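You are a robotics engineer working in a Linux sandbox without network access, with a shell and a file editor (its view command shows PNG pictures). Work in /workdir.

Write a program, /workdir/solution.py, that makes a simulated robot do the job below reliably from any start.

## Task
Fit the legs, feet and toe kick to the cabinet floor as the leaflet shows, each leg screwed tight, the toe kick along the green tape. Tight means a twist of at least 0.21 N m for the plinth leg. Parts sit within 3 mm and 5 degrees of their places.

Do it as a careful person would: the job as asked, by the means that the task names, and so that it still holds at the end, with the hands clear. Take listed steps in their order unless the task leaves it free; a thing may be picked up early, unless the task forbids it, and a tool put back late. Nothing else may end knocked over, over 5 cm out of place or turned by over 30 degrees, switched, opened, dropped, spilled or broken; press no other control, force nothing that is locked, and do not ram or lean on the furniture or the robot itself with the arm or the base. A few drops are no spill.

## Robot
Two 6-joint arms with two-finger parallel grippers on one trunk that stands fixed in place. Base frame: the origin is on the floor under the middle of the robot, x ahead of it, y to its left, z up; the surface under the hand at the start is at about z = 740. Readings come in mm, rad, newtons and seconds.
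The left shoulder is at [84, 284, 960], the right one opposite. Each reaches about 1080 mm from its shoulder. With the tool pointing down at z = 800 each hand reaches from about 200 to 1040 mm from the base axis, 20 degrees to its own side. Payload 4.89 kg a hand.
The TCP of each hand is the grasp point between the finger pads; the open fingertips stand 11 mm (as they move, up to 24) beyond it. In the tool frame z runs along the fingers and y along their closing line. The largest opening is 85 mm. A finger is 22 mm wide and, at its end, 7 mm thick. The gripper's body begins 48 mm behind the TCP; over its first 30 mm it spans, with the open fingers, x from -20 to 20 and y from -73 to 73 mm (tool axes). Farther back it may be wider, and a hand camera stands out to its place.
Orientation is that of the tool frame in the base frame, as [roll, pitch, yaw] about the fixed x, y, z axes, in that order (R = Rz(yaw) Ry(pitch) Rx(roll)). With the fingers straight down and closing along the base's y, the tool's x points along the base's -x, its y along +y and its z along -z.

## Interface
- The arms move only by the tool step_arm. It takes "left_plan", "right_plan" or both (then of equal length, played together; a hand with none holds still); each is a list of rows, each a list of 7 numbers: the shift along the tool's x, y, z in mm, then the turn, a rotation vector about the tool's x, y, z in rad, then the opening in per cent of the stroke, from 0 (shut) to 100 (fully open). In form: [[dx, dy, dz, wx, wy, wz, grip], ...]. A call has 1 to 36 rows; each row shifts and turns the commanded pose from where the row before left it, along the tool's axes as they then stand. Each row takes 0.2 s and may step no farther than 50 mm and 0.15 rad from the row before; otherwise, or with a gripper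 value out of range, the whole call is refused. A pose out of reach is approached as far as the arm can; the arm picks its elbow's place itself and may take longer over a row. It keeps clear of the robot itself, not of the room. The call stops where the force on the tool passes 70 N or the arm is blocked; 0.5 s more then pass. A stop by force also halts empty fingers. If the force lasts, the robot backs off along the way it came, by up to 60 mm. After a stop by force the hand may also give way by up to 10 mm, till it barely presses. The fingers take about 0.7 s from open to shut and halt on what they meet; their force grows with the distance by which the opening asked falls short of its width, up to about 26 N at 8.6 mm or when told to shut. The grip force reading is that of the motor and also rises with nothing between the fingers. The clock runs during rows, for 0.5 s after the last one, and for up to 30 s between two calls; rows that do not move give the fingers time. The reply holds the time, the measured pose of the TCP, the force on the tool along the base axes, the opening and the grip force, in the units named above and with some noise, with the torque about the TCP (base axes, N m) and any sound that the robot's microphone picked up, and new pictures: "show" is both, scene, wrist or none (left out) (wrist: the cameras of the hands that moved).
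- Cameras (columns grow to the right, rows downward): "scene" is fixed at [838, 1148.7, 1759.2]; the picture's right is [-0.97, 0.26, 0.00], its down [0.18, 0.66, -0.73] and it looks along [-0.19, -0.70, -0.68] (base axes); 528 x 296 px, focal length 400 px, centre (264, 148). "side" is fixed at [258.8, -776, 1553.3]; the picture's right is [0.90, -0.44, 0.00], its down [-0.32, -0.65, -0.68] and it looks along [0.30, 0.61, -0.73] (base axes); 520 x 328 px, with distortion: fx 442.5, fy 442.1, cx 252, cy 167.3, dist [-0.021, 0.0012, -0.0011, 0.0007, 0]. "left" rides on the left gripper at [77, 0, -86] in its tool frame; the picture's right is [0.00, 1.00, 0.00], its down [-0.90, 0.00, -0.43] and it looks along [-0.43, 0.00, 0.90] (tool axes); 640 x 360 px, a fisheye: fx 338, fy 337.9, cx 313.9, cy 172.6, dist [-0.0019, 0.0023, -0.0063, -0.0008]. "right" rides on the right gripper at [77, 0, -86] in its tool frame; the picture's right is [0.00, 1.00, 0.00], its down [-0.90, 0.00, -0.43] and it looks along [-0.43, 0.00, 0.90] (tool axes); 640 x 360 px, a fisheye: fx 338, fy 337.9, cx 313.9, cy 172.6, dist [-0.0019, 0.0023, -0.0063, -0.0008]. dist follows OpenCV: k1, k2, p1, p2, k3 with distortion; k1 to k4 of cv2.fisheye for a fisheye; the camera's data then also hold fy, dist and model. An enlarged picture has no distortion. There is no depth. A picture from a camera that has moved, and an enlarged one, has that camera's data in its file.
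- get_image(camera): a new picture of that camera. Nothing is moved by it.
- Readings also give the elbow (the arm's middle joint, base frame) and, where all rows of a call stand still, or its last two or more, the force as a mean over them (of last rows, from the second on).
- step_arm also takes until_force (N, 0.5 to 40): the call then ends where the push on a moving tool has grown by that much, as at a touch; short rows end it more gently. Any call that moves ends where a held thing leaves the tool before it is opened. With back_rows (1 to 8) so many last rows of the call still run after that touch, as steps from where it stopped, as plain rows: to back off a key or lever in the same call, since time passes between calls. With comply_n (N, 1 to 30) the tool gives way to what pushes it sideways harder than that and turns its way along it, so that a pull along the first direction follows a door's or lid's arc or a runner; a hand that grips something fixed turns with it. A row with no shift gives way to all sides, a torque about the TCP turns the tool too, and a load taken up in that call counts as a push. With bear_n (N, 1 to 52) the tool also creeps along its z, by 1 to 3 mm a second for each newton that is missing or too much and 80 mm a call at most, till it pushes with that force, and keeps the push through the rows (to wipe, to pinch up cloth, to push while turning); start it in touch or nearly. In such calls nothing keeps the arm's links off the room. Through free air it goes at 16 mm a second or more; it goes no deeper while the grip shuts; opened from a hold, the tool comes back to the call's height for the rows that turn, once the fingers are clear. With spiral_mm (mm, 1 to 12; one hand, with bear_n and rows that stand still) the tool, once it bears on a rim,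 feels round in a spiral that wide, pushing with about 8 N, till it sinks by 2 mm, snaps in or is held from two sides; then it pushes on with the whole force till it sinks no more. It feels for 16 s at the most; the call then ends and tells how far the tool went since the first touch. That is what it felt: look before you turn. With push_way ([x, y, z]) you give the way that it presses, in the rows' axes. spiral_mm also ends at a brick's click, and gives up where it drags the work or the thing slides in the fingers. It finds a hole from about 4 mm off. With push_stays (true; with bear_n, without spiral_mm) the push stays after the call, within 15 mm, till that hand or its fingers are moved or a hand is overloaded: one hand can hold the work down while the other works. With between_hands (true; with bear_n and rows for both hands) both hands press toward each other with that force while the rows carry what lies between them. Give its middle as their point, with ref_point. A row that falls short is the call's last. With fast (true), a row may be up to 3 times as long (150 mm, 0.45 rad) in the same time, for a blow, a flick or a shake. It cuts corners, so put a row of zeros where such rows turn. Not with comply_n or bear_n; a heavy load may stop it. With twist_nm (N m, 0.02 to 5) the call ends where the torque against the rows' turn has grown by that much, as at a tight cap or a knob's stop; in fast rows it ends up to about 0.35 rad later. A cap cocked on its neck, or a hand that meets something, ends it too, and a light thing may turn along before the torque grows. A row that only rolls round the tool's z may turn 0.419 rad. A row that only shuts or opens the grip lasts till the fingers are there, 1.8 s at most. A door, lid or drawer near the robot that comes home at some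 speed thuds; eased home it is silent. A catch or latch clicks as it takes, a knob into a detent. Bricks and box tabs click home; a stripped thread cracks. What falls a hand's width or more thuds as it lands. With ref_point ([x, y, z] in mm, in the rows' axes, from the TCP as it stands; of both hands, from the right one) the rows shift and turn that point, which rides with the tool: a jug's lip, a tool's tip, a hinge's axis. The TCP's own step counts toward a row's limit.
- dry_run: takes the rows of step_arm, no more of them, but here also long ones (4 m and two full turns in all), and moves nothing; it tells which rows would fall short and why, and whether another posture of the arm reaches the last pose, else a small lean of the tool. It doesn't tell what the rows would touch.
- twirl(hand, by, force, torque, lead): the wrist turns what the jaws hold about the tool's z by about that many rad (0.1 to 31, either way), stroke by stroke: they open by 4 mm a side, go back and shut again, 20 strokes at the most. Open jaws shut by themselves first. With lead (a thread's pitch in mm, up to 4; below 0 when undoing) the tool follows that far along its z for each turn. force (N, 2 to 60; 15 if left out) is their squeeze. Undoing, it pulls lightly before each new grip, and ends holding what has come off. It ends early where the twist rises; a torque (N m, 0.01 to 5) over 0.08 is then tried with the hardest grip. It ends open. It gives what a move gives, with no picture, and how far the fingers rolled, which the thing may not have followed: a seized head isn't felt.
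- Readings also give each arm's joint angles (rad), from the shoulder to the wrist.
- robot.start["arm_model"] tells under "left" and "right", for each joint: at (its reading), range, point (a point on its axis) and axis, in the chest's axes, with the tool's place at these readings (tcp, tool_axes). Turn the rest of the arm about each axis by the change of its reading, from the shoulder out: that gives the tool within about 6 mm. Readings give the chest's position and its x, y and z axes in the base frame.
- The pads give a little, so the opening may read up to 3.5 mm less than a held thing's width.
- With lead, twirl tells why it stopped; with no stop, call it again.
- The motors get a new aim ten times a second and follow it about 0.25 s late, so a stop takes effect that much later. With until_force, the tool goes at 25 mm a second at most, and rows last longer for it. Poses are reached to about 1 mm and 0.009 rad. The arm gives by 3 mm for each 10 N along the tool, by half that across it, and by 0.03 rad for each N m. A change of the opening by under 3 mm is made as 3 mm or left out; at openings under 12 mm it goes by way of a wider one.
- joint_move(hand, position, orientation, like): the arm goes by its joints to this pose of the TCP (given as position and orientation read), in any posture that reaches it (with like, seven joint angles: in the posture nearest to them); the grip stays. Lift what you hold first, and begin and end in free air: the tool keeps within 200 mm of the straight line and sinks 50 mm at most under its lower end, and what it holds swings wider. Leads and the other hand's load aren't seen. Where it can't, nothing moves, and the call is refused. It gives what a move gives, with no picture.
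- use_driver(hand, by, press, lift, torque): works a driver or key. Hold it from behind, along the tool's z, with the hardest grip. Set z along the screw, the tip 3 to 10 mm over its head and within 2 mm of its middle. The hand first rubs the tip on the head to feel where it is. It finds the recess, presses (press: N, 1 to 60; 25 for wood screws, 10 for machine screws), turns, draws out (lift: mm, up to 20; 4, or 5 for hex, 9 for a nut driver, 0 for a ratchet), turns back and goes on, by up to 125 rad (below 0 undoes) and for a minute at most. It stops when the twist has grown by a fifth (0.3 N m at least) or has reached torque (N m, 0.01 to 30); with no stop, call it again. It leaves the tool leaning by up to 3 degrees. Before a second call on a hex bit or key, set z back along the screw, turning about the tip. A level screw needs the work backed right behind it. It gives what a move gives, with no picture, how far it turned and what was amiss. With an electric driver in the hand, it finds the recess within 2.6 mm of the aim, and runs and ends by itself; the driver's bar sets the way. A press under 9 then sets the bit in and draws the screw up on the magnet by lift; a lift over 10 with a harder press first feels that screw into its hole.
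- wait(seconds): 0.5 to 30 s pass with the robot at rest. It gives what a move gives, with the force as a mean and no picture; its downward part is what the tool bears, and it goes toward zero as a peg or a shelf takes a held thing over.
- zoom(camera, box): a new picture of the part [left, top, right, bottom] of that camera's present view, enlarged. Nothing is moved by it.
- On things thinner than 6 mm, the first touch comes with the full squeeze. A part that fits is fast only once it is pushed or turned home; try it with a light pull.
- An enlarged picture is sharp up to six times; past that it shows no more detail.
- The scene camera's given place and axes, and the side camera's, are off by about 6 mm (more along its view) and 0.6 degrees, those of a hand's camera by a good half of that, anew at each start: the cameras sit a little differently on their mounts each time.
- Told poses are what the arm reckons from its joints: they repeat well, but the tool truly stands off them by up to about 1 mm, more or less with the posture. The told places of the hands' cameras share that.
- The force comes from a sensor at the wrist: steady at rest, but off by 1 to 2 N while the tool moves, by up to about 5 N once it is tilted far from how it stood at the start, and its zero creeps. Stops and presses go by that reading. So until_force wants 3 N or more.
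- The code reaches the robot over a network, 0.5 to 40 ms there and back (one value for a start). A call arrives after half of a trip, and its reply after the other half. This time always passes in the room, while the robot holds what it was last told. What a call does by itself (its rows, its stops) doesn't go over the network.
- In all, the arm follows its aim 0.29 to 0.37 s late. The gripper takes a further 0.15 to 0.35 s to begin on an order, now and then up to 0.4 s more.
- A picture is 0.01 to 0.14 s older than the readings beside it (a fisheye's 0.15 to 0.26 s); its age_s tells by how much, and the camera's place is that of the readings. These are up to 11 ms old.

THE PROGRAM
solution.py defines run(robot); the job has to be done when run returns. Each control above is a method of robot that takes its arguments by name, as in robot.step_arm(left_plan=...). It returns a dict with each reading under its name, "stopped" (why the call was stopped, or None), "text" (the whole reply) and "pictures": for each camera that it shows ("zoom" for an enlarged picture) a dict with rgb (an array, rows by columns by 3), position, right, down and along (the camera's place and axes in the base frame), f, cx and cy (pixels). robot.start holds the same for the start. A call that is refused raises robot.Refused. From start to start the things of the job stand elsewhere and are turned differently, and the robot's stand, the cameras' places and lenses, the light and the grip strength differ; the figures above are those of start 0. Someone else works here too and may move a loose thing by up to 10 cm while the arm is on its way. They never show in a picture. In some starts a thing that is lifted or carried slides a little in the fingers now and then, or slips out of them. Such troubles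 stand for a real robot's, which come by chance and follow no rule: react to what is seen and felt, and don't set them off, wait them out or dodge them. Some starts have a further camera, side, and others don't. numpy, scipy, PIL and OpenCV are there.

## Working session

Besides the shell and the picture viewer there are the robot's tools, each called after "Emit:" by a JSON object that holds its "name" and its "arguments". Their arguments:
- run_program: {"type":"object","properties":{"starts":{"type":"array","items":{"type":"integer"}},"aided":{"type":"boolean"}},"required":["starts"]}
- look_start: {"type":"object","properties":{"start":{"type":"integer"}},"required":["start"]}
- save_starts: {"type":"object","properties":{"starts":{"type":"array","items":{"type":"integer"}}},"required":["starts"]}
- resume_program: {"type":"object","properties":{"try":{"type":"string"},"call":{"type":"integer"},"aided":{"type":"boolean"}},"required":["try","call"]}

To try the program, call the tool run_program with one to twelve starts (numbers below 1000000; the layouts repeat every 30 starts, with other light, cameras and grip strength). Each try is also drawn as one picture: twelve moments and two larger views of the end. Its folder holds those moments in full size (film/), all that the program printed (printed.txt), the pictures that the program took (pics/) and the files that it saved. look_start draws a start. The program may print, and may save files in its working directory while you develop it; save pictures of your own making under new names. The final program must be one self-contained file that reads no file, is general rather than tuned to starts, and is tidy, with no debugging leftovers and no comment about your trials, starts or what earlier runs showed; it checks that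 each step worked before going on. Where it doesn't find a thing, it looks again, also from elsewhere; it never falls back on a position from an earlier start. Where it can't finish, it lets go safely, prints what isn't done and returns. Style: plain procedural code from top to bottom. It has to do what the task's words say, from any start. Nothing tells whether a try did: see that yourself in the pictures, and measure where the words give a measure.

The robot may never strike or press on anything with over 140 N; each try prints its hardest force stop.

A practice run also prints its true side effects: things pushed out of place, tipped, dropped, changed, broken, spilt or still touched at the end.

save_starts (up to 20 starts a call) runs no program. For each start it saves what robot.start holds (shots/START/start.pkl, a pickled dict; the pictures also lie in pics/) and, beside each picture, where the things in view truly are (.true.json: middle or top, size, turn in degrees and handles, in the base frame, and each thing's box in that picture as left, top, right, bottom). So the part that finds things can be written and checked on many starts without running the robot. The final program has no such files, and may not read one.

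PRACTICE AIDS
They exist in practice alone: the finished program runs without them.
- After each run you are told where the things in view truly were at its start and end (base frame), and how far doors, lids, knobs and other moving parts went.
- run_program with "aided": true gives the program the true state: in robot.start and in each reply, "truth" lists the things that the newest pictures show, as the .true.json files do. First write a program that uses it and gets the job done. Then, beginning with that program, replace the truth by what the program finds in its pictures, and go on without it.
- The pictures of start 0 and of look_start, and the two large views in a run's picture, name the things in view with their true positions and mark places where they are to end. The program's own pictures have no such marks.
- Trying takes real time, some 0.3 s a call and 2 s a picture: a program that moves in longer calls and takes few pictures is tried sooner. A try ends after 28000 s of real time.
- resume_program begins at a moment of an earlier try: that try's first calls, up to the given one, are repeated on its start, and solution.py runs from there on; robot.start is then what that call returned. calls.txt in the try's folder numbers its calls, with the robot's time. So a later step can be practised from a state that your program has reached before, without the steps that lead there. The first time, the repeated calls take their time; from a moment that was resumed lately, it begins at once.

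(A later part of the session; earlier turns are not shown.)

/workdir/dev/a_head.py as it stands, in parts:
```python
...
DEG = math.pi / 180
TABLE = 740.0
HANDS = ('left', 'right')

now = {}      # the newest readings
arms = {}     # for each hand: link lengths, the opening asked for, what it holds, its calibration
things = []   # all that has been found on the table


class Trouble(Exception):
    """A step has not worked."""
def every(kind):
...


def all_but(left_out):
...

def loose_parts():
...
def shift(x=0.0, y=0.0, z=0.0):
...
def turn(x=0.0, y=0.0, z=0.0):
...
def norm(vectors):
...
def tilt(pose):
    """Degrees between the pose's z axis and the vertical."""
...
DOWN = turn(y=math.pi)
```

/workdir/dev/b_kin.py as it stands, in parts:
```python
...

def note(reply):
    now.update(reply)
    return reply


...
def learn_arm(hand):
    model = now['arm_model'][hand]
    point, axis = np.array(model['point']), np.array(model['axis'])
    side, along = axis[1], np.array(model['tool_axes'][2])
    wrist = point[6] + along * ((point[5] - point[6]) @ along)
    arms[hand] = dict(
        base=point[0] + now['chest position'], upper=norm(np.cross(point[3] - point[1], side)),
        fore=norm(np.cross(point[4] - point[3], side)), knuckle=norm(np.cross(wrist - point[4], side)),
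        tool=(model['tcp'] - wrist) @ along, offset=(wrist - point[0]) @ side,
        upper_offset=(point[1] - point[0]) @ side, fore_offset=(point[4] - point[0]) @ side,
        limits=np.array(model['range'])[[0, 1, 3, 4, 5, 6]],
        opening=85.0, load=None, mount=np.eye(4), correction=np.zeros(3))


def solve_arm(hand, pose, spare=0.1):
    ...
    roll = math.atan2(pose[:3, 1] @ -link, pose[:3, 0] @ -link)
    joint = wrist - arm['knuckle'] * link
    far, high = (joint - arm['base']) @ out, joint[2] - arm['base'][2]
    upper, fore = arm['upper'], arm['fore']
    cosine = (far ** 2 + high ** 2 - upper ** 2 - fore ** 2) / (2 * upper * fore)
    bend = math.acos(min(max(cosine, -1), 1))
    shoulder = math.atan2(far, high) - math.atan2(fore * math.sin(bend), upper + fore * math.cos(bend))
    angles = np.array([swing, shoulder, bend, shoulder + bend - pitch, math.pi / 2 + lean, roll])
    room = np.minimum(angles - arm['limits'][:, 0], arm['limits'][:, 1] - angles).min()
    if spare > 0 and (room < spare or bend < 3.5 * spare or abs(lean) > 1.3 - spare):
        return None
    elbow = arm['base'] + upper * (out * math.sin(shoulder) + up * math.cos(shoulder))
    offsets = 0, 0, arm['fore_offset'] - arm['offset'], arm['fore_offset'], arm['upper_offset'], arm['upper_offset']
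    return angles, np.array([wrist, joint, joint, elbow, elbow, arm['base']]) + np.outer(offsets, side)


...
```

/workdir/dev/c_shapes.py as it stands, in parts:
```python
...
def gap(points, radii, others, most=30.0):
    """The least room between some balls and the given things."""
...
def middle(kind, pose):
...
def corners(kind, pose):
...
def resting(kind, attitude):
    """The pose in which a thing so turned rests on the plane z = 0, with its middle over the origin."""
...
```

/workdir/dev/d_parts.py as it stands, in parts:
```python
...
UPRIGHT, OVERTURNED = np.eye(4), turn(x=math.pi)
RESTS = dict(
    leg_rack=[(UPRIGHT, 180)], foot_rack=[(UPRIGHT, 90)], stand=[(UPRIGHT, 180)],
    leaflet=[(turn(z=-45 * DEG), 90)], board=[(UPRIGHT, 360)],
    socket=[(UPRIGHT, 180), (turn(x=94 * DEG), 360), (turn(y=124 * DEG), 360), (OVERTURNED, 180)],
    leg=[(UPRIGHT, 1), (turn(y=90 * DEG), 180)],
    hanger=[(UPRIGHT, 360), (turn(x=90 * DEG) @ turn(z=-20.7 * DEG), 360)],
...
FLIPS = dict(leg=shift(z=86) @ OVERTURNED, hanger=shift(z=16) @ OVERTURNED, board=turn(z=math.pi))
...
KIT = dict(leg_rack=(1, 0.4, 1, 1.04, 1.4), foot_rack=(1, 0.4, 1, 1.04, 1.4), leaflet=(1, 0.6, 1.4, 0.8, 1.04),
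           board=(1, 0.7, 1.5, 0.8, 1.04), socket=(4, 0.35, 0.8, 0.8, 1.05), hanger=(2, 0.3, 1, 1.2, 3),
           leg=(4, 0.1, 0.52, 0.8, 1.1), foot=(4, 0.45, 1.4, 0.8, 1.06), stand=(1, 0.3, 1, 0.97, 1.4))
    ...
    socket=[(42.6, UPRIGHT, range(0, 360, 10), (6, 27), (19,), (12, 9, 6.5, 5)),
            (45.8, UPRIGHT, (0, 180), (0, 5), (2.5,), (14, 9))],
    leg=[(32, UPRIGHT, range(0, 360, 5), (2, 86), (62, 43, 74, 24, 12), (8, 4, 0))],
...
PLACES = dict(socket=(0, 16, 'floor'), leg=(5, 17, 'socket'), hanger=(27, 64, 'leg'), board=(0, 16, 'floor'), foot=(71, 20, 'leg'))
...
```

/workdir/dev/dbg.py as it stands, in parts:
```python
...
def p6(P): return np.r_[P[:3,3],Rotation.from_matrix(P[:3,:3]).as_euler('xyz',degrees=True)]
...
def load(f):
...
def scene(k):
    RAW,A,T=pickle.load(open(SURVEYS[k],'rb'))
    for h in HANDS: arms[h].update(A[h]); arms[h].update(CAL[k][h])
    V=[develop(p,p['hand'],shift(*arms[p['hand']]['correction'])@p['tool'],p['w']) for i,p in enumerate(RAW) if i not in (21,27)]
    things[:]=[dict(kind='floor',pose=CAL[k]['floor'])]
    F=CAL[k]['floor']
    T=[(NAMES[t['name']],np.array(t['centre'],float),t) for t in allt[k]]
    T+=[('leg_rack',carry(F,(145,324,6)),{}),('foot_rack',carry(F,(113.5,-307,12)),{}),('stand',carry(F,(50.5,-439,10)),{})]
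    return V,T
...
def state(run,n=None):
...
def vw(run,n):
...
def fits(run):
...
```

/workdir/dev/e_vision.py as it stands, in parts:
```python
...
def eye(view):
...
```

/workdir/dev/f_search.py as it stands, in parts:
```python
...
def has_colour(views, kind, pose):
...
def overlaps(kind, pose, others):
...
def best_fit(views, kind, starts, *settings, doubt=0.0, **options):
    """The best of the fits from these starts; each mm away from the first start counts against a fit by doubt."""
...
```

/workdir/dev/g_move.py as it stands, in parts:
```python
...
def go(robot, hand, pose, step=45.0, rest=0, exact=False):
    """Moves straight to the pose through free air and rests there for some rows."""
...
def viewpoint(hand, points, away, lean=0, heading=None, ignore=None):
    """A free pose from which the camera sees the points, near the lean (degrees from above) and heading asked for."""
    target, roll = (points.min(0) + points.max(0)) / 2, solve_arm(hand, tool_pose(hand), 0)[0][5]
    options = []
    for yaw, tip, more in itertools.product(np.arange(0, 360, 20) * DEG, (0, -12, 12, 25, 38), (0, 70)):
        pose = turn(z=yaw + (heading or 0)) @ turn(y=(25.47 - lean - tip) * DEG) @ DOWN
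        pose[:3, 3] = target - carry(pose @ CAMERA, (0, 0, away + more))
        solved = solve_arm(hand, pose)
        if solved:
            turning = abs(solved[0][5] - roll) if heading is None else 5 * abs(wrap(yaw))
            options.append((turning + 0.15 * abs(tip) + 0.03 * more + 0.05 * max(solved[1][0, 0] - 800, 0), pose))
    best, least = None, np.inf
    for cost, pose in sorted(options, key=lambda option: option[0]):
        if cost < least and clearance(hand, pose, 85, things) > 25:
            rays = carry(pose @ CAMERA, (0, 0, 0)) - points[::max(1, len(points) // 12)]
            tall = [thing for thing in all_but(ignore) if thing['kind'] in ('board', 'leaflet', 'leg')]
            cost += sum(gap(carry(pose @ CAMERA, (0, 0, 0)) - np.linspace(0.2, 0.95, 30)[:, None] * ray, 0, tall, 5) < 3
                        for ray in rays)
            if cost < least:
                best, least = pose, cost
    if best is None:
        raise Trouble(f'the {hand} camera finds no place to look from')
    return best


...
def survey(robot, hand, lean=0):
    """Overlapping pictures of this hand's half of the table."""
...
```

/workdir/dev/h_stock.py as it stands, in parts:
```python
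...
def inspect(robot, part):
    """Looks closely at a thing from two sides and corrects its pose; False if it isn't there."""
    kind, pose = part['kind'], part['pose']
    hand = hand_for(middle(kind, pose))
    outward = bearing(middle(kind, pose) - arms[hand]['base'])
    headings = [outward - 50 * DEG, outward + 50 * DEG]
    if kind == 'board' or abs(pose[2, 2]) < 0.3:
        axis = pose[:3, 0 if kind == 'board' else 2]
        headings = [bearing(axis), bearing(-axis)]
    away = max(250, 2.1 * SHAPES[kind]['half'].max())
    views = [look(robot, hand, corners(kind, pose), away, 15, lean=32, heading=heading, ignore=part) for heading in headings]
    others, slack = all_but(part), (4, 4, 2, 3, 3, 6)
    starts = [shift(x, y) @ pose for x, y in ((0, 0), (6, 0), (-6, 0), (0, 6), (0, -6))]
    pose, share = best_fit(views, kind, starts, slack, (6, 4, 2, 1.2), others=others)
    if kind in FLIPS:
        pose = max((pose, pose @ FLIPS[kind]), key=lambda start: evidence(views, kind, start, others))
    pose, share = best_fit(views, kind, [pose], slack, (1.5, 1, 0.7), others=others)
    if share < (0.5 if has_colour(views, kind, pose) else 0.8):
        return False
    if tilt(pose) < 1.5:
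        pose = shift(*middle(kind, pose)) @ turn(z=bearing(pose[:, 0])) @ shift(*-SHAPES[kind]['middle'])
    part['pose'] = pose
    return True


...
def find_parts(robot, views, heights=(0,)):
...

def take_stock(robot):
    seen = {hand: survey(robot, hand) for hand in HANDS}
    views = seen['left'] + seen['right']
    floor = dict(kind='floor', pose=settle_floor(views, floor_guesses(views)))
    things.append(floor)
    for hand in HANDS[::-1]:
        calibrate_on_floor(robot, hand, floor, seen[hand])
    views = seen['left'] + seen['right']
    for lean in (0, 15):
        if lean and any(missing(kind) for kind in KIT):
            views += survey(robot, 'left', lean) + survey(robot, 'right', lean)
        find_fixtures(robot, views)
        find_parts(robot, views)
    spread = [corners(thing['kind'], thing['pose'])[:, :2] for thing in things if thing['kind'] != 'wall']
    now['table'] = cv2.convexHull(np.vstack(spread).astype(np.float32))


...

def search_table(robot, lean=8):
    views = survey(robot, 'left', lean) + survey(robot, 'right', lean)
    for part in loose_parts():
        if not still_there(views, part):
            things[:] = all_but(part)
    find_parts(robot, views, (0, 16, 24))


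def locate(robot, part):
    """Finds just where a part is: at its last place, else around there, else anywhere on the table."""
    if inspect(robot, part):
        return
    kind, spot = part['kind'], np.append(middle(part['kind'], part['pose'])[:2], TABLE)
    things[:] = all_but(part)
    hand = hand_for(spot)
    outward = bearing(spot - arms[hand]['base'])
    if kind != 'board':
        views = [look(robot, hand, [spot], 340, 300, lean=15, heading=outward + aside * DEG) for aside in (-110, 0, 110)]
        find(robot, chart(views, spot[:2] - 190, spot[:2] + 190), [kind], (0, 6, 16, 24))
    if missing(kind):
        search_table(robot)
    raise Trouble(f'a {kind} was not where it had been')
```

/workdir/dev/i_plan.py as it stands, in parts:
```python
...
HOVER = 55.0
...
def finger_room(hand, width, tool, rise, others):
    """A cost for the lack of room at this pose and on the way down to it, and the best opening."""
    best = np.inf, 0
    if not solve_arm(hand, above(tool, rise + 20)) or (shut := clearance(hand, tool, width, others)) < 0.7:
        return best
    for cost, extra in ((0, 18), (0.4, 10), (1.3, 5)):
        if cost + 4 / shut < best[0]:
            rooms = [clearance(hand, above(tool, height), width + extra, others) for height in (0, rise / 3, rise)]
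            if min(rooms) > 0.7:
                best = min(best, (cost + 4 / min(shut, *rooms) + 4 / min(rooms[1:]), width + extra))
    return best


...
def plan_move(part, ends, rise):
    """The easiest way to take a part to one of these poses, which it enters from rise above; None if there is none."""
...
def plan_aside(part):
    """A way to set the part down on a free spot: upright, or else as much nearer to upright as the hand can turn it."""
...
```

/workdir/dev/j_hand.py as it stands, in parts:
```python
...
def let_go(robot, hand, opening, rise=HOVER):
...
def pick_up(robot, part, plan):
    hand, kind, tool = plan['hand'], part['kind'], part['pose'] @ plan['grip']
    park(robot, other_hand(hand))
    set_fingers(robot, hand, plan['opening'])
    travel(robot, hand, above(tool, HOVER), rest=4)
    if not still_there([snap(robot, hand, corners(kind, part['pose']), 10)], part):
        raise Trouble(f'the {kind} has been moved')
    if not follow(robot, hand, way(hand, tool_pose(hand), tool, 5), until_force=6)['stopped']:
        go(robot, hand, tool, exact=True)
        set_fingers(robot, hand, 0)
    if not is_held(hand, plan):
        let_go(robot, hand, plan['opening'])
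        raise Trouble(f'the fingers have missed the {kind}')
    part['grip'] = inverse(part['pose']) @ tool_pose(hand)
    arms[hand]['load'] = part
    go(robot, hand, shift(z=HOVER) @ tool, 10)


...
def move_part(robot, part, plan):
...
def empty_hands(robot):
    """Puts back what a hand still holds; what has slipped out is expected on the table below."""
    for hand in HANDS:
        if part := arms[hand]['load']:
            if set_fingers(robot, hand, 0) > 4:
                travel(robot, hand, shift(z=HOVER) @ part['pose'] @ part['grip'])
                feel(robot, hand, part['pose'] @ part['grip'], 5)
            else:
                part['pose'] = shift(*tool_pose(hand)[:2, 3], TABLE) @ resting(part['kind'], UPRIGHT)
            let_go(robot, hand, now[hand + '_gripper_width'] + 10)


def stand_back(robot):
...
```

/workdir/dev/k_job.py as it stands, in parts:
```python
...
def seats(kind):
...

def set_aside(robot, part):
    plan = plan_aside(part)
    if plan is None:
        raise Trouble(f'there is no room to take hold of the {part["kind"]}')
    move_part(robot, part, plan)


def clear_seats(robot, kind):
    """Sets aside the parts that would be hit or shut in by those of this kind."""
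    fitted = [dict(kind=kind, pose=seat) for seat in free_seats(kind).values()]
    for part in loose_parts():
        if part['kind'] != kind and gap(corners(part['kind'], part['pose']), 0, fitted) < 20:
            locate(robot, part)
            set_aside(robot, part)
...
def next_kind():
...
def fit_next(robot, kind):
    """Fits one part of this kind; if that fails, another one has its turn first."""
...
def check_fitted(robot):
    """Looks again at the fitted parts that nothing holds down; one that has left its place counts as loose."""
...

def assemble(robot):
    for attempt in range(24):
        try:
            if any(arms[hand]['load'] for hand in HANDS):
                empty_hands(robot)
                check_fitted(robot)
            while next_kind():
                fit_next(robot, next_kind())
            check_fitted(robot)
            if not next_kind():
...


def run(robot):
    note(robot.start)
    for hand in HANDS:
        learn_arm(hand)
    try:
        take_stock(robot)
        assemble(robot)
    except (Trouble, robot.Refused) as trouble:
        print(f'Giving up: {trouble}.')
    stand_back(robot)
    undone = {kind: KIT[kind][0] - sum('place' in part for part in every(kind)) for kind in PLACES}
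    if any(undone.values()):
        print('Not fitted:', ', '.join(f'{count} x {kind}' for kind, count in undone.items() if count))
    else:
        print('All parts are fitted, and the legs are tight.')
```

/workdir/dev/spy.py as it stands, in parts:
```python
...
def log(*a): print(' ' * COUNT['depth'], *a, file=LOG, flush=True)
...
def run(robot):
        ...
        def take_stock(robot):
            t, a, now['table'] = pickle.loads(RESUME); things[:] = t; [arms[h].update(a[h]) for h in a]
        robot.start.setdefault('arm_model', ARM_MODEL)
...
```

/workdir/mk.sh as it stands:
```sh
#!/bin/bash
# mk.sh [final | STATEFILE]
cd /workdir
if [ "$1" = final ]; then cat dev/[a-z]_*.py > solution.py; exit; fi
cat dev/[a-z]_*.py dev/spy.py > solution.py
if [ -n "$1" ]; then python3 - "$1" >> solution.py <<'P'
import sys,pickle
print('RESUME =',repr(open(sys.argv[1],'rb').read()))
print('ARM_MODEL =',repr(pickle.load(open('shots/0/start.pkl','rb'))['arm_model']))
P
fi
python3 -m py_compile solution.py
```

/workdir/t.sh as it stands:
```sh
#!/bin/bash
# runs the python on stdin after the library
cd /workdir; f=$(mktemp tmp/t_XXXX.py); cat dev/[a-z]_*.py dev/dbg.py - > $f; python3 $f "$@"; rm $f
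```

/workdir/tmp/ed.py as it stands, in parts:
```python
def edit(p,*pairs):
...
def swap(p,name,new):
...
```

View /workdir/tmp/m.png

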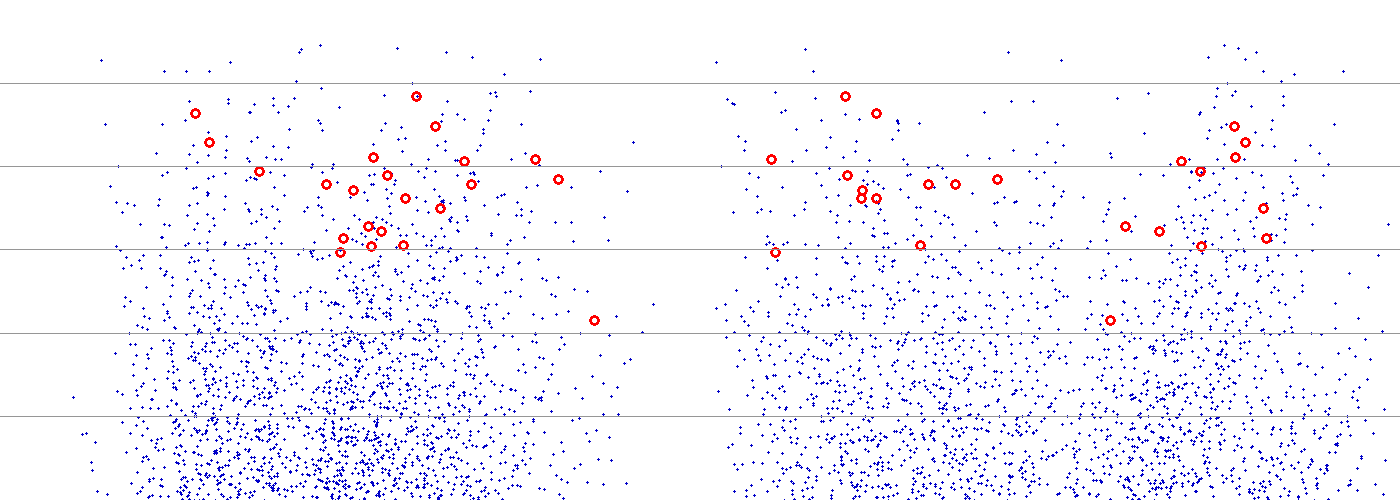

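```bash
cd /workdir; cp -r dev tmp/dev_before_024; PYTHONPATH=tmp python3 - <<'E'
from ed import *
edit('b_kin.py',
 ("""        limits=np.array(model['range'])[[0, 1, 3, 4, 5, 6]],
""","""        limits=np.array(model['range'])[[0, 1, 3, 4, 5, 6]].T.clip(*CLEAR_OF_ITSELF),
"""),
 ("""def note(reply):""","""CLEAR_OF_ITSELF = (-3, -3, 0, 0.4, 0.57, -3.1), (3, 3, 2.79, 4.3, 2.57, 3.1)   # least and greatest joint angles


def note(reply):"""),
 ("""    room = np.minimum(angles - arm['limits'][:, 0], arm['limits'][:, 1] - angles).min()
    if spare > 0 and (room < spare or bend < 3.5 * spare or abs(lean) > 1.3 - spare):
""","""    room = np.minimum(angles - arm['limits'][0], arm['limits'][1] - angles).min()
    if spare > 0 and (room < spare or bend < 3.5 * spare):
"""))
edit('a_head.py',("""things = []   # all that has been found on the table
""","""things = []   # all that has been found on the table
setbacks = []   # what has gone wrong since the job last got further
"""))
edit('d_parts.py',("""            (45.8, UPRIGHT, (0, 180), (0, 5), (2.5,), (14, 9))],""","""            (45.8, UPRIGHT, (0, 180), (0, 5), (2.5,), (14, 9)), (71.8, UPRIGHT, (90, 270), (0, 5), (2.5,), (14, 9))],"""))
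edit('g_move.py',("""    options = []
    for yaw, tip""","""    options, first = [], (heading or 0) + 0.35 * math.sin(2 * len(setbacks))   # after a setback, from elsewhere
    for yaw, tip"""),("turn(z=yaw + (heading or 0))","turn(z=first + yaw)"))
edit('h_stock.py',("""    if kind in FLIPS:
""","""    if kind in ('socket', 'hanger'):   # their rings match at any turn
        pose, share = best_fit(views, kind, [pose @ turn(z=yaw * DEG) for yaw in range(0, 360, 12)], slack, (3, 1.2), others=others)
    if kind in FLIPS:
"""),
("""    if share < (0.5 if has_colour(views, kind, pose) else 0.8):
        return False""","""    if share < (0.8 if not has_colour(views, kind, pose) else 0.5 if kind == 'board' else 0.62):
        return False"""),
("""def take_stock(robot):
""","""def take_stock(robot):
    things.clear()
    for hand in HANDS:
        arms[hand].update(mount=np.eye(4), correction=np.zeros(3))
"""),
("""    find_parts(robot, views, (0, 16, 24))
""","""    find_parts(robot, views, (0, 16, 24))
    find_parts(robot, views, (32, 44, 88))
"""),
("(0, 6, 16, 24))","(0, 6, 16, 24, 44))"),
("def search_table(robot, lean=8):\n    views = survey(robot, 'left', lean) + survey(robot, 'right', lean)","def search_table(robot):\n    views = survey(robot, 'left', 8) + survey(robot, 'right', 8)"))
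edit('i_plan.py',("""        if cost + 4 / shut < best[0]:""","""        if cost + 4 / shut < best[0] and width + extra < 85:"""))
edit('j_hand.py',("go(robot, hand, shift(z=HOVER) @ tool, 10)","go(robot, hand, shift(z=max(plan['rise'], HOVER)) @ tool, 10)"),
 ("let_go(robot, hand, now[hand + '_gripper_width'] + 10)","let_go(robot, hand, min(now[hand + '_gripper_width'] + 10, 85))"))
swap('k_job.py','set_aside','''def set_aside(robot, part):
    """Moves the part to a free spot, or if it is hemmed in, one of its neighbours."""
    def apart(other):
        return norm(middle(other['kind'], other['pose']) - middle(part['kind'], part['pose']))

    for other in sorted((other for other in loose_parts() if apart(other) < 120), key=apart):
        if other is not part:
            locate(robot, other)
        if plan := plan_aside(other):
            move_part(robot, other, plan)
            return
    raise Trouble(f'there is no room to take hold of the {part["kind"]}')
''')
swap('k_job.py','assemble','''def unfitted():
    return {kind: KIT[kind][0] - sum('place' in part for part in every(kind)) for kind in PLACES}


def assemble(robot):
    """Takes up the job from where it stands, and does the rest of it."""
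    if 'table' not in now:
        take_stock(robot)
    if any(arms[hand]['load'] for hand in HANDS):
        empty_hands(robot)
        check_fitted(robot)
    while next_kind():
        fit_next(robot, next_kind())
    check_fitted(robot)
    if next_kind():
        raise Trouble(f'a {next_kind()} has left its place')
''')
swap('k_job.py','run','''def run(robot):
    note(robot.start)
    for hand in HANDS:
        learn_arm(hand)
    fewest = math.inf
    while len(setbacks) < 12:
        try:
            assemble(robot)
            break
        except (Trouble, robot.Refused) as trouble:
            print(f'Setback: {trouble}.')
            if sum(unfitted().values()) < fewest:
                fewest = sum(unfitted().values())
                setbacks.clear()
            setbacks.append(str(trouble))
    stand_back(robot)
    if any(unfitted().values()):
        print('Not fitted:', ', '.join(f'{count} x {kind}' for kind, count in unfitted().items() if count))
    else:
        print('All parts are fitted, and the legs are tight.')
''')
E
sed -i 's/^now = {}      #/now = {}        #/; s/^arms = {}     #/arms = {}       #/; s/^things = \[\]   #/things = []     #/' dev/a_head.py
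export OMP_NUM_THREADS=1; cat tmp/p3.py | head -50; ./t.sh <<'E'
def replay(run,st,ns):
    state(run,st)
    F=[f for f in fits(run) if f['views']==list(ns)][0]
    part=min(every(F['kind']),key=lambda t:norm(t['pose'][:3,3]-F['starts'][0][:3,3]),default=None)
    things[:]=list(F['k']['others']); part=dict(kind=F['kind'],pose=F['starts'][0])
    V=iter([vw(run,n) for n in ns]); globals()['look']=lambda *a,**k: next(V)
    t=time.time(); r=inspect(None,part); print(run,ns,r,p6(F['pose']),p6(part['pose']),round(time.time()-t,1))
replay('022_start139',637,(183,184)); replay('022_start139',637,(187,188)); replay('022_start139',637,(177,178)); replay('022_start145',None,(182,183)); replay('022_start144',None,(292,293)); replay('022_start144',None,(58,59))
state('022_start140',273); part=things[-1]; t=time.time(); pl=plan_aside(part); print(pl and (pl['hand'],pl['cost'],pl['width'],pl['tipped']),time.time()-t)
E
```

```text
def lean(T): return round(float(tilt(T@DOWN)))
things[:]=pickle.load(open(f'tmp/things8.pkl','rb'))
now['table']=cv2.convexHull(np.vstack([corners(t['kind'],t['pose'])[:,:2] for t in things if t['kind']!='wall']).astype(np.float32))
for kind in ('socket','hanger','foot','leg'):
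    for att in [r[0] for r in RESTS[kind][1:]]+[OVERTURNED]*(kind in('leg','hanger')):
        part=every(kind)[0]; keep=part['pose']; t0=time.time()
        part['pose']=shift(*middle(kind,keep)[:2],TABLE)@turn(z=1)@resting(kind,att)
        plan=plan_move(part,seats(kind),30); how='seat'
        if not plan: plan=plan_aside(part); how='aside'
        print(kind,round(tilt(att)),how,plan and (plan['hand'],round(plan['cost'],1),plan['width'],lean(part['pose']@plan['grip']),lean(plan['end']@plan['grip']),round(tilt(plan['end'])),plan['end'][:2,3].round()),round(time.time()-t0),flush=True)
        part['pose']=keep
022_start139 (183, 184) True [ 576.95 -626.76  740.04    0.25   -0.19  -13.83] [ 577.   -626.84  740.11    0.      0.    -43.23] 0.6
022_start139 (187, 188) True [652.29  44.87 785.08   0.55   0.79  -2.37] [652.42  44.76 785.1    0.     0.   -23.01] 1.5
022_start139 (177, 178) True [ 576.81 -626.7   740.09    0.31   -0.03   -9.05] [ 576.79 -626.75  740.16    0.      0.    -43.5 ] 0.5
022_start145 (182, 183) True [ 553.01 -317.86  739.68   -3.05   -1.76    1.85] [ 552.98 -317.58  756.97 -179.82   -0.05  -13.  ] 0.6
022_start144 (292, 293) False [ 638.84  728.57  768.39 -177.11    0.2     0.17] [ 637.97  734.63  767.   -180.      0.      0.46] 0.3
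022_start144 (58, 59) True [752.09  93.4  758.54   0.5    0.52  90.19] [752.26  93.53 758.48   0.     0.   -89.9 ] 1.7Traceback (most recent call last):
  File "/workdir/tmp/t_vtvO.py", line 1472, in <module>
    state('022_start140',273); part=things[-1]; t=time.time(); pl=plan_aside(part); print(pl and (pl['hand'],pl['cost'],pl['width'],pl['tipped']),time.time()-t)
                                                                  ~~~~~~~~~~^^^^^^
  File "/workdir/tmp/t_vtvO.py", line 1132, in plan_aside
    if plan := plan_move(part, [shift(*spot[:2], TABLE) @ pose for spot in free_spots(part) for pose in poses], 10):
               ~~~~~~~~~^^^^^^^^^^^^^^^^^^^^^^^^^^^^^^^^^^^^^^^^^^^^^^^^^^^^^^^^^^^^^^^^^^^^^^^^^^^^^^^^^^^^^^^^^^^
  File "/workdir/tmp/t_vtvO.py", line 1095, in plan_move
    cramped, opening = finger_room(hand, width, part['pose'] @ grip, HOVER, others)
                       ~~~~~~~~~~~^^^^^^^^^^^^^^^^^^^^^^^^^^^^^^^^^^^^^^^^^^^^^^^^^
  File "/workdir/tmp/t_vtvO.py", line 1057, in finger_room
    if not solve_arm(hand, above(tool, rise + 20)) or (shut := clearance(hand, tool, width, others)) < 0.7:
           ~~~~~~~~~^^^^^^^^^^^^^^^^^^^^^^^^^^^^^^
  File "/workdir/tmp/t_vtvO.py", line 141, in solve_arm
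    room = np.minimum(angles - arm['limits'][0], arm['limits'][1] - angles).min()
                      ~~~~~~~^~~~~~~~~~~~~~~~~~
ValueError: operands could not be broadcast together with shapes (6,) (2,) 
```

```bash
cd /workdir; sed -i "s/\[arms\[h\].update(a\[h\]) for h in a\]/[arms[h].update(a[h], limits=arms[h]['limits']) for h in a]/" dev/dbg.py dev/spy.py; sed -i "s/arms\[h\].update(A\[h\]);/arms[h].update(A[h],limits=arms[h]['limits']);/" dev/dbg.py; ls tmp/things*.pkl | wc -l; nproc
cat > tmp/p4.py <<'E'
def lean(T): return round(float(tilt(T@DOWN)))
import collections
rng=np.random.default_rng(int(sys.argv[1]))
files=sorted(glob.glob('tmp/things*.pkl'))
for rep in range(3):
  things[:]=pickle.load(open(files[rng.integers(len(files))],'rb'))
  now['table']=cv2.convexHull(np.vstack([corners(t['kind'],t['pose'])[:,:2] for t in things if t['kind']!='wall']).astype(np.float32))
  for kind in ('socket','hanger','foot','leg'):
    for att in [r[0] for r in RESTS[kind][1:]]+[OVERTURNED]*(kind in('leg','hanger')):
        part=every(kind)[0]; keep=part['pose']; t0=time.process_time()
        while True:
            part['pose']=shift(rng.uniform(380,900),rng.uniform(-550,550),TABLE)@turn(z=rng.uniform(0,7))@resting(kind,att)
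            if gap(corners(kind,part['pose']),0,all_but(part))>1 and not overlaps(kind,part['pose'],all_but(part)): break
        plan=plan_move(part,seats(kind),30); how='seat'
        if not plan: plan=plan_aside(part); how='aside'
        print(kind,round(tilt(att)),how,'gap',round(gap(corners(kind,part['pose']),0,all_but(part))),part['pose'][:2,3].round(),plan and (plan['hand'][0],round(float(plan['cost']),1),float(plan['width']),lean(part['pose']@plan['grip']),lean(plan['end']@plan['grip']),'->',round(tilt(plan['end']))),round(time.process_time()-t0),flush=True)
        part['pose']=keep
E
export OMP_NUM_THREADS=1; (for s in 1 2; do timeout 550 ./t.sh $s < tmp/p4.py > tmp/p4_$s.txt 2>&1 & done; wait); cat tmp/p4_?.txt | sort
```

```text
30
2
foot 180 aside gap 16 [ 589. -225.] ('r', 7.4, 50.0, 45, 65, '->', 70) 4
foot 180 aside gap 2 [515. 374.] ('l', 7.3, 50.0, 60, 50, '->', 70) 3
foot 180 aside gap 28 [676. 507.] ('l', 7.3, 50.0, 60, 50, '->', 70) 3
foot 180 aside gap 30 [400. 222.] ('l', 7.3, 50.0, 60, 50, '->', 70) 4
foot 180 aside gap 30 [455. 239.] ('l', 7.3, 50.0, 60, 50, '->', 70) 3
foot 180 aside gap 30 [528. 451.] ('l', 7.3, 50.0, 60, 50, '->', 70) 3
foot 52 seat gap 10 [ 642. -321.] ('r', 2.7, 50.0, 22, 30, '->', 0) 0
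foot 52 seat gap 11 [689. 410.] ('l', 5.3, 50.0, 25, 30, '->', 0) 1
foot 52 seat gap 22 [ 518. -387.] ('r', 2.8, 50.0, 22, 30, '->', 0) 0
foot 52 seat gap 30 [ 382. -400.] ('r', 2.4, 50.0, 22, 30, '->', 0) 0
foot 52 seat gap 30 [ 503. -399.] ('r', 3.0, 50.0, 22, 30, '->', 0) 0
foot 52 seat gap 5 [686. 455.] ('l', 2.7, 50.0, 22, 30, '->', 0) 0
hanger 180 aside gap 11 [834. 130.] ('l', 3.0, 42.6, 0, 0, '->', 180) 3
hanger 180 aside gap 13 [431. -24.] ('r', 3.0, 42.6, 0, 0, '->', 180) 4
hanger 180 aside gap 21 [ 492. -247.] ('r', 13.5, 42.6, 45, 71, '->', 70) 2
hanger 180 aside gap 30 [403. -64.] ('r', 6.4, 42.6, 60, 50, '->', 70) 2
hanger 180 aside gap 30 [433. 144.] ('l', 8.4, 42.6, 45, 68, '->', 70) 2
hanger 180 aside gap 7 [ 428. -493.] ('r', 7.3, 42.6, 60, 51, '->', 70) 2
hanger 90 aside gap 30 [877. 477.] ('l', 6.3, 16.0, 24, 48, '->', 70) 1
hanger 90 seat gap 22 [851. 320.] ('l', 4.9, 42.6, 31, 60, '->', 0) 0
hanger 90 seat gap 30 [476. 514.] ('l', 4.8, 42.6, 31, 60, '->', 0) 0
hanger 90 seat gap 30 [533. 537.] ('l', 4.8, 42.6, 31, 60, '->', 0) 0
hanger 90 seat gap 6 [698. 390.] ('l', 5.5, 42.6, 31, 60, '->', 0) 0
hanger 90 seat gap 8 [ 600. -147.] ('r', 11.9, 42.6, 48, 45, '->', 0) 0
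leg 180 aside gap 10 [ 814. -240.] ('r', 4.5, 32.0, 45, 45, '->', 90) 2
leg 180 aside gap 14 [ 592. -334.] ('r', 4.5, 32.0, 45, 45, '->', 90) 3
leg 180 aside gap 15 [617. 186.] ('l', 4.5, 32.0, 45, 45, '->', 90) 3
leg 180 aside gap 30 [719. 497.] ('l', 4.5, 32.0, 45, 45, '->', 90) 2
leg 180 aside gap 30 [878. 500.] ('l', 4.5, 32.0, 45, 45, '->', 90) 1
leg 180 aside gap 9 [ 584. -295.] ('r', 4.5, 32.0, 45, 45, '->', 90) 3
leg 90 seat gap 14 [ 435. -540.] ('r', 4.6, 32.0, 15, 75, '->', 0) 0
leg 90 seat gap 14 [ 441. -289.] ('r', 4.6, 32.0, 15, 75, '->', 0) 0
leg 90 seat gap 15 [434. 215.] ('l', 3.7, 32.0, 45, 45, '->', 0) 0
leg 90 seat gap 30 [370. 201.] ('l', 4.5, 32.0, 45, 45, '->', 0) 0
leg 90 seat gap 30 [777. 479.] ('l', 4.5, 32.0, 45, 45, '->', 0) 0
leg 90 seat gap 9 [860. 136.] ('r', 8.8, 32.0, 25, 75, '->', 0) 1
socket 124 aside gap 30 [ 488. -165.] ('r', 2.1, 42.6, 34, 20, '->', 70) 1
socket 124 aside gap 30 [382. 359.] ('l', 2.1, 42.6, 34, 20, '->', 70) 1
socket 124 aside gap 30 [408. 348.] ('l', 2.1, 42.6, 34, 20, '->', 70) 1
socket 124 aside gap 30 [521. 265.] ('l', 2.1, 42.6, 34, 20, '->', 70) 1
socket 124 aside gap 30 [540. 273.] ('r', 2.8, 42.6, 34, 20, '->', 70) 1
socket 124 aside gap 30 [684. 511.] ('l', 2.1, 42.6, 34, 20, '->', 70) 1
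socket 180 aside gap 11 [ 447. -136.] ('r', 6.6, 45.8, 45, 65, '->', 70) 1
socket 180 aside gap 30 [ 436. -435.] ('l', 6.8, 45.8, 60, 50, '->', 70) 1
socket 180 aside gap 30 [489. 446.] ('l', 6.1, 45.8, 60, 50, '->', 70) 1
socket 180 aside gap 30 [632. 529.] ('l', 6.2, 45.8, 60, 50, '->', 70) 0
socket 180 aside gap 30 [642. 481.] ('l', 6.6, 45.8, 60, 50, '->', 70) 1
socket 180 aside gap 6 [622. 350.] ('l', 6.1, 45.8, 45, 65, '->', 70) 1
socket 94 aside gap 19 [382.   5.] ('l', 4.1, 42.6, 49, 45, '->', 0) 2
socket 94 aside gap 30 [ 422. -249.] ('r', 5.1, 42.6, 35, 60, '->', 0) 1
socket 94 aside gap 30 [ 436. -105.] ('r', 4.1, 42.6, 49, 45, '->', 0) 2
socket 94 aside gap 30 [465. 124.] ('l', 4.1, 42.6, 49, 45, '->', 0) 2
socket 94 aside gap 30 [785. -92.] ('r', 6.2, 42.6, 50, 45, '->', 0) 1
socket 94 aside gap 7 [827. 174.] ('l', 1.9, 42.6, 4, 4, '->', 94) 1
```

```bash
cd /workdir; cat > stress.sh <<'E'
#!/bin/bash
# stress.sh 'socket=0.5, ...'
cd /workdir; ./mk.sh $2
cat >> solution.py <<P
DROPS = dict($1)
_print = print
def print(*a, **k): _print(*a, **k) if 'file' in k or not str(a[0]).startswith('Setback') else log(*a)
P
python3 -m py_compile solution.py
E
chmod +x stress.sh; ./stress.sh 'socket=0.4, leg=0.4, hanger=0.6, foot=0.4, most=2'; tail -4 solution.py
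```

```text
    return _follow(robot, hand, poses, **options)
DROPS = dict(socket=0.4, leg=0.4, hanger=0.6, foot=0.4, most=2)
_print = print
def print(*a, **k): _print(*a, **k) if 'file' in k or not str(a[0]).startswith('Setback') else log(*a)
```

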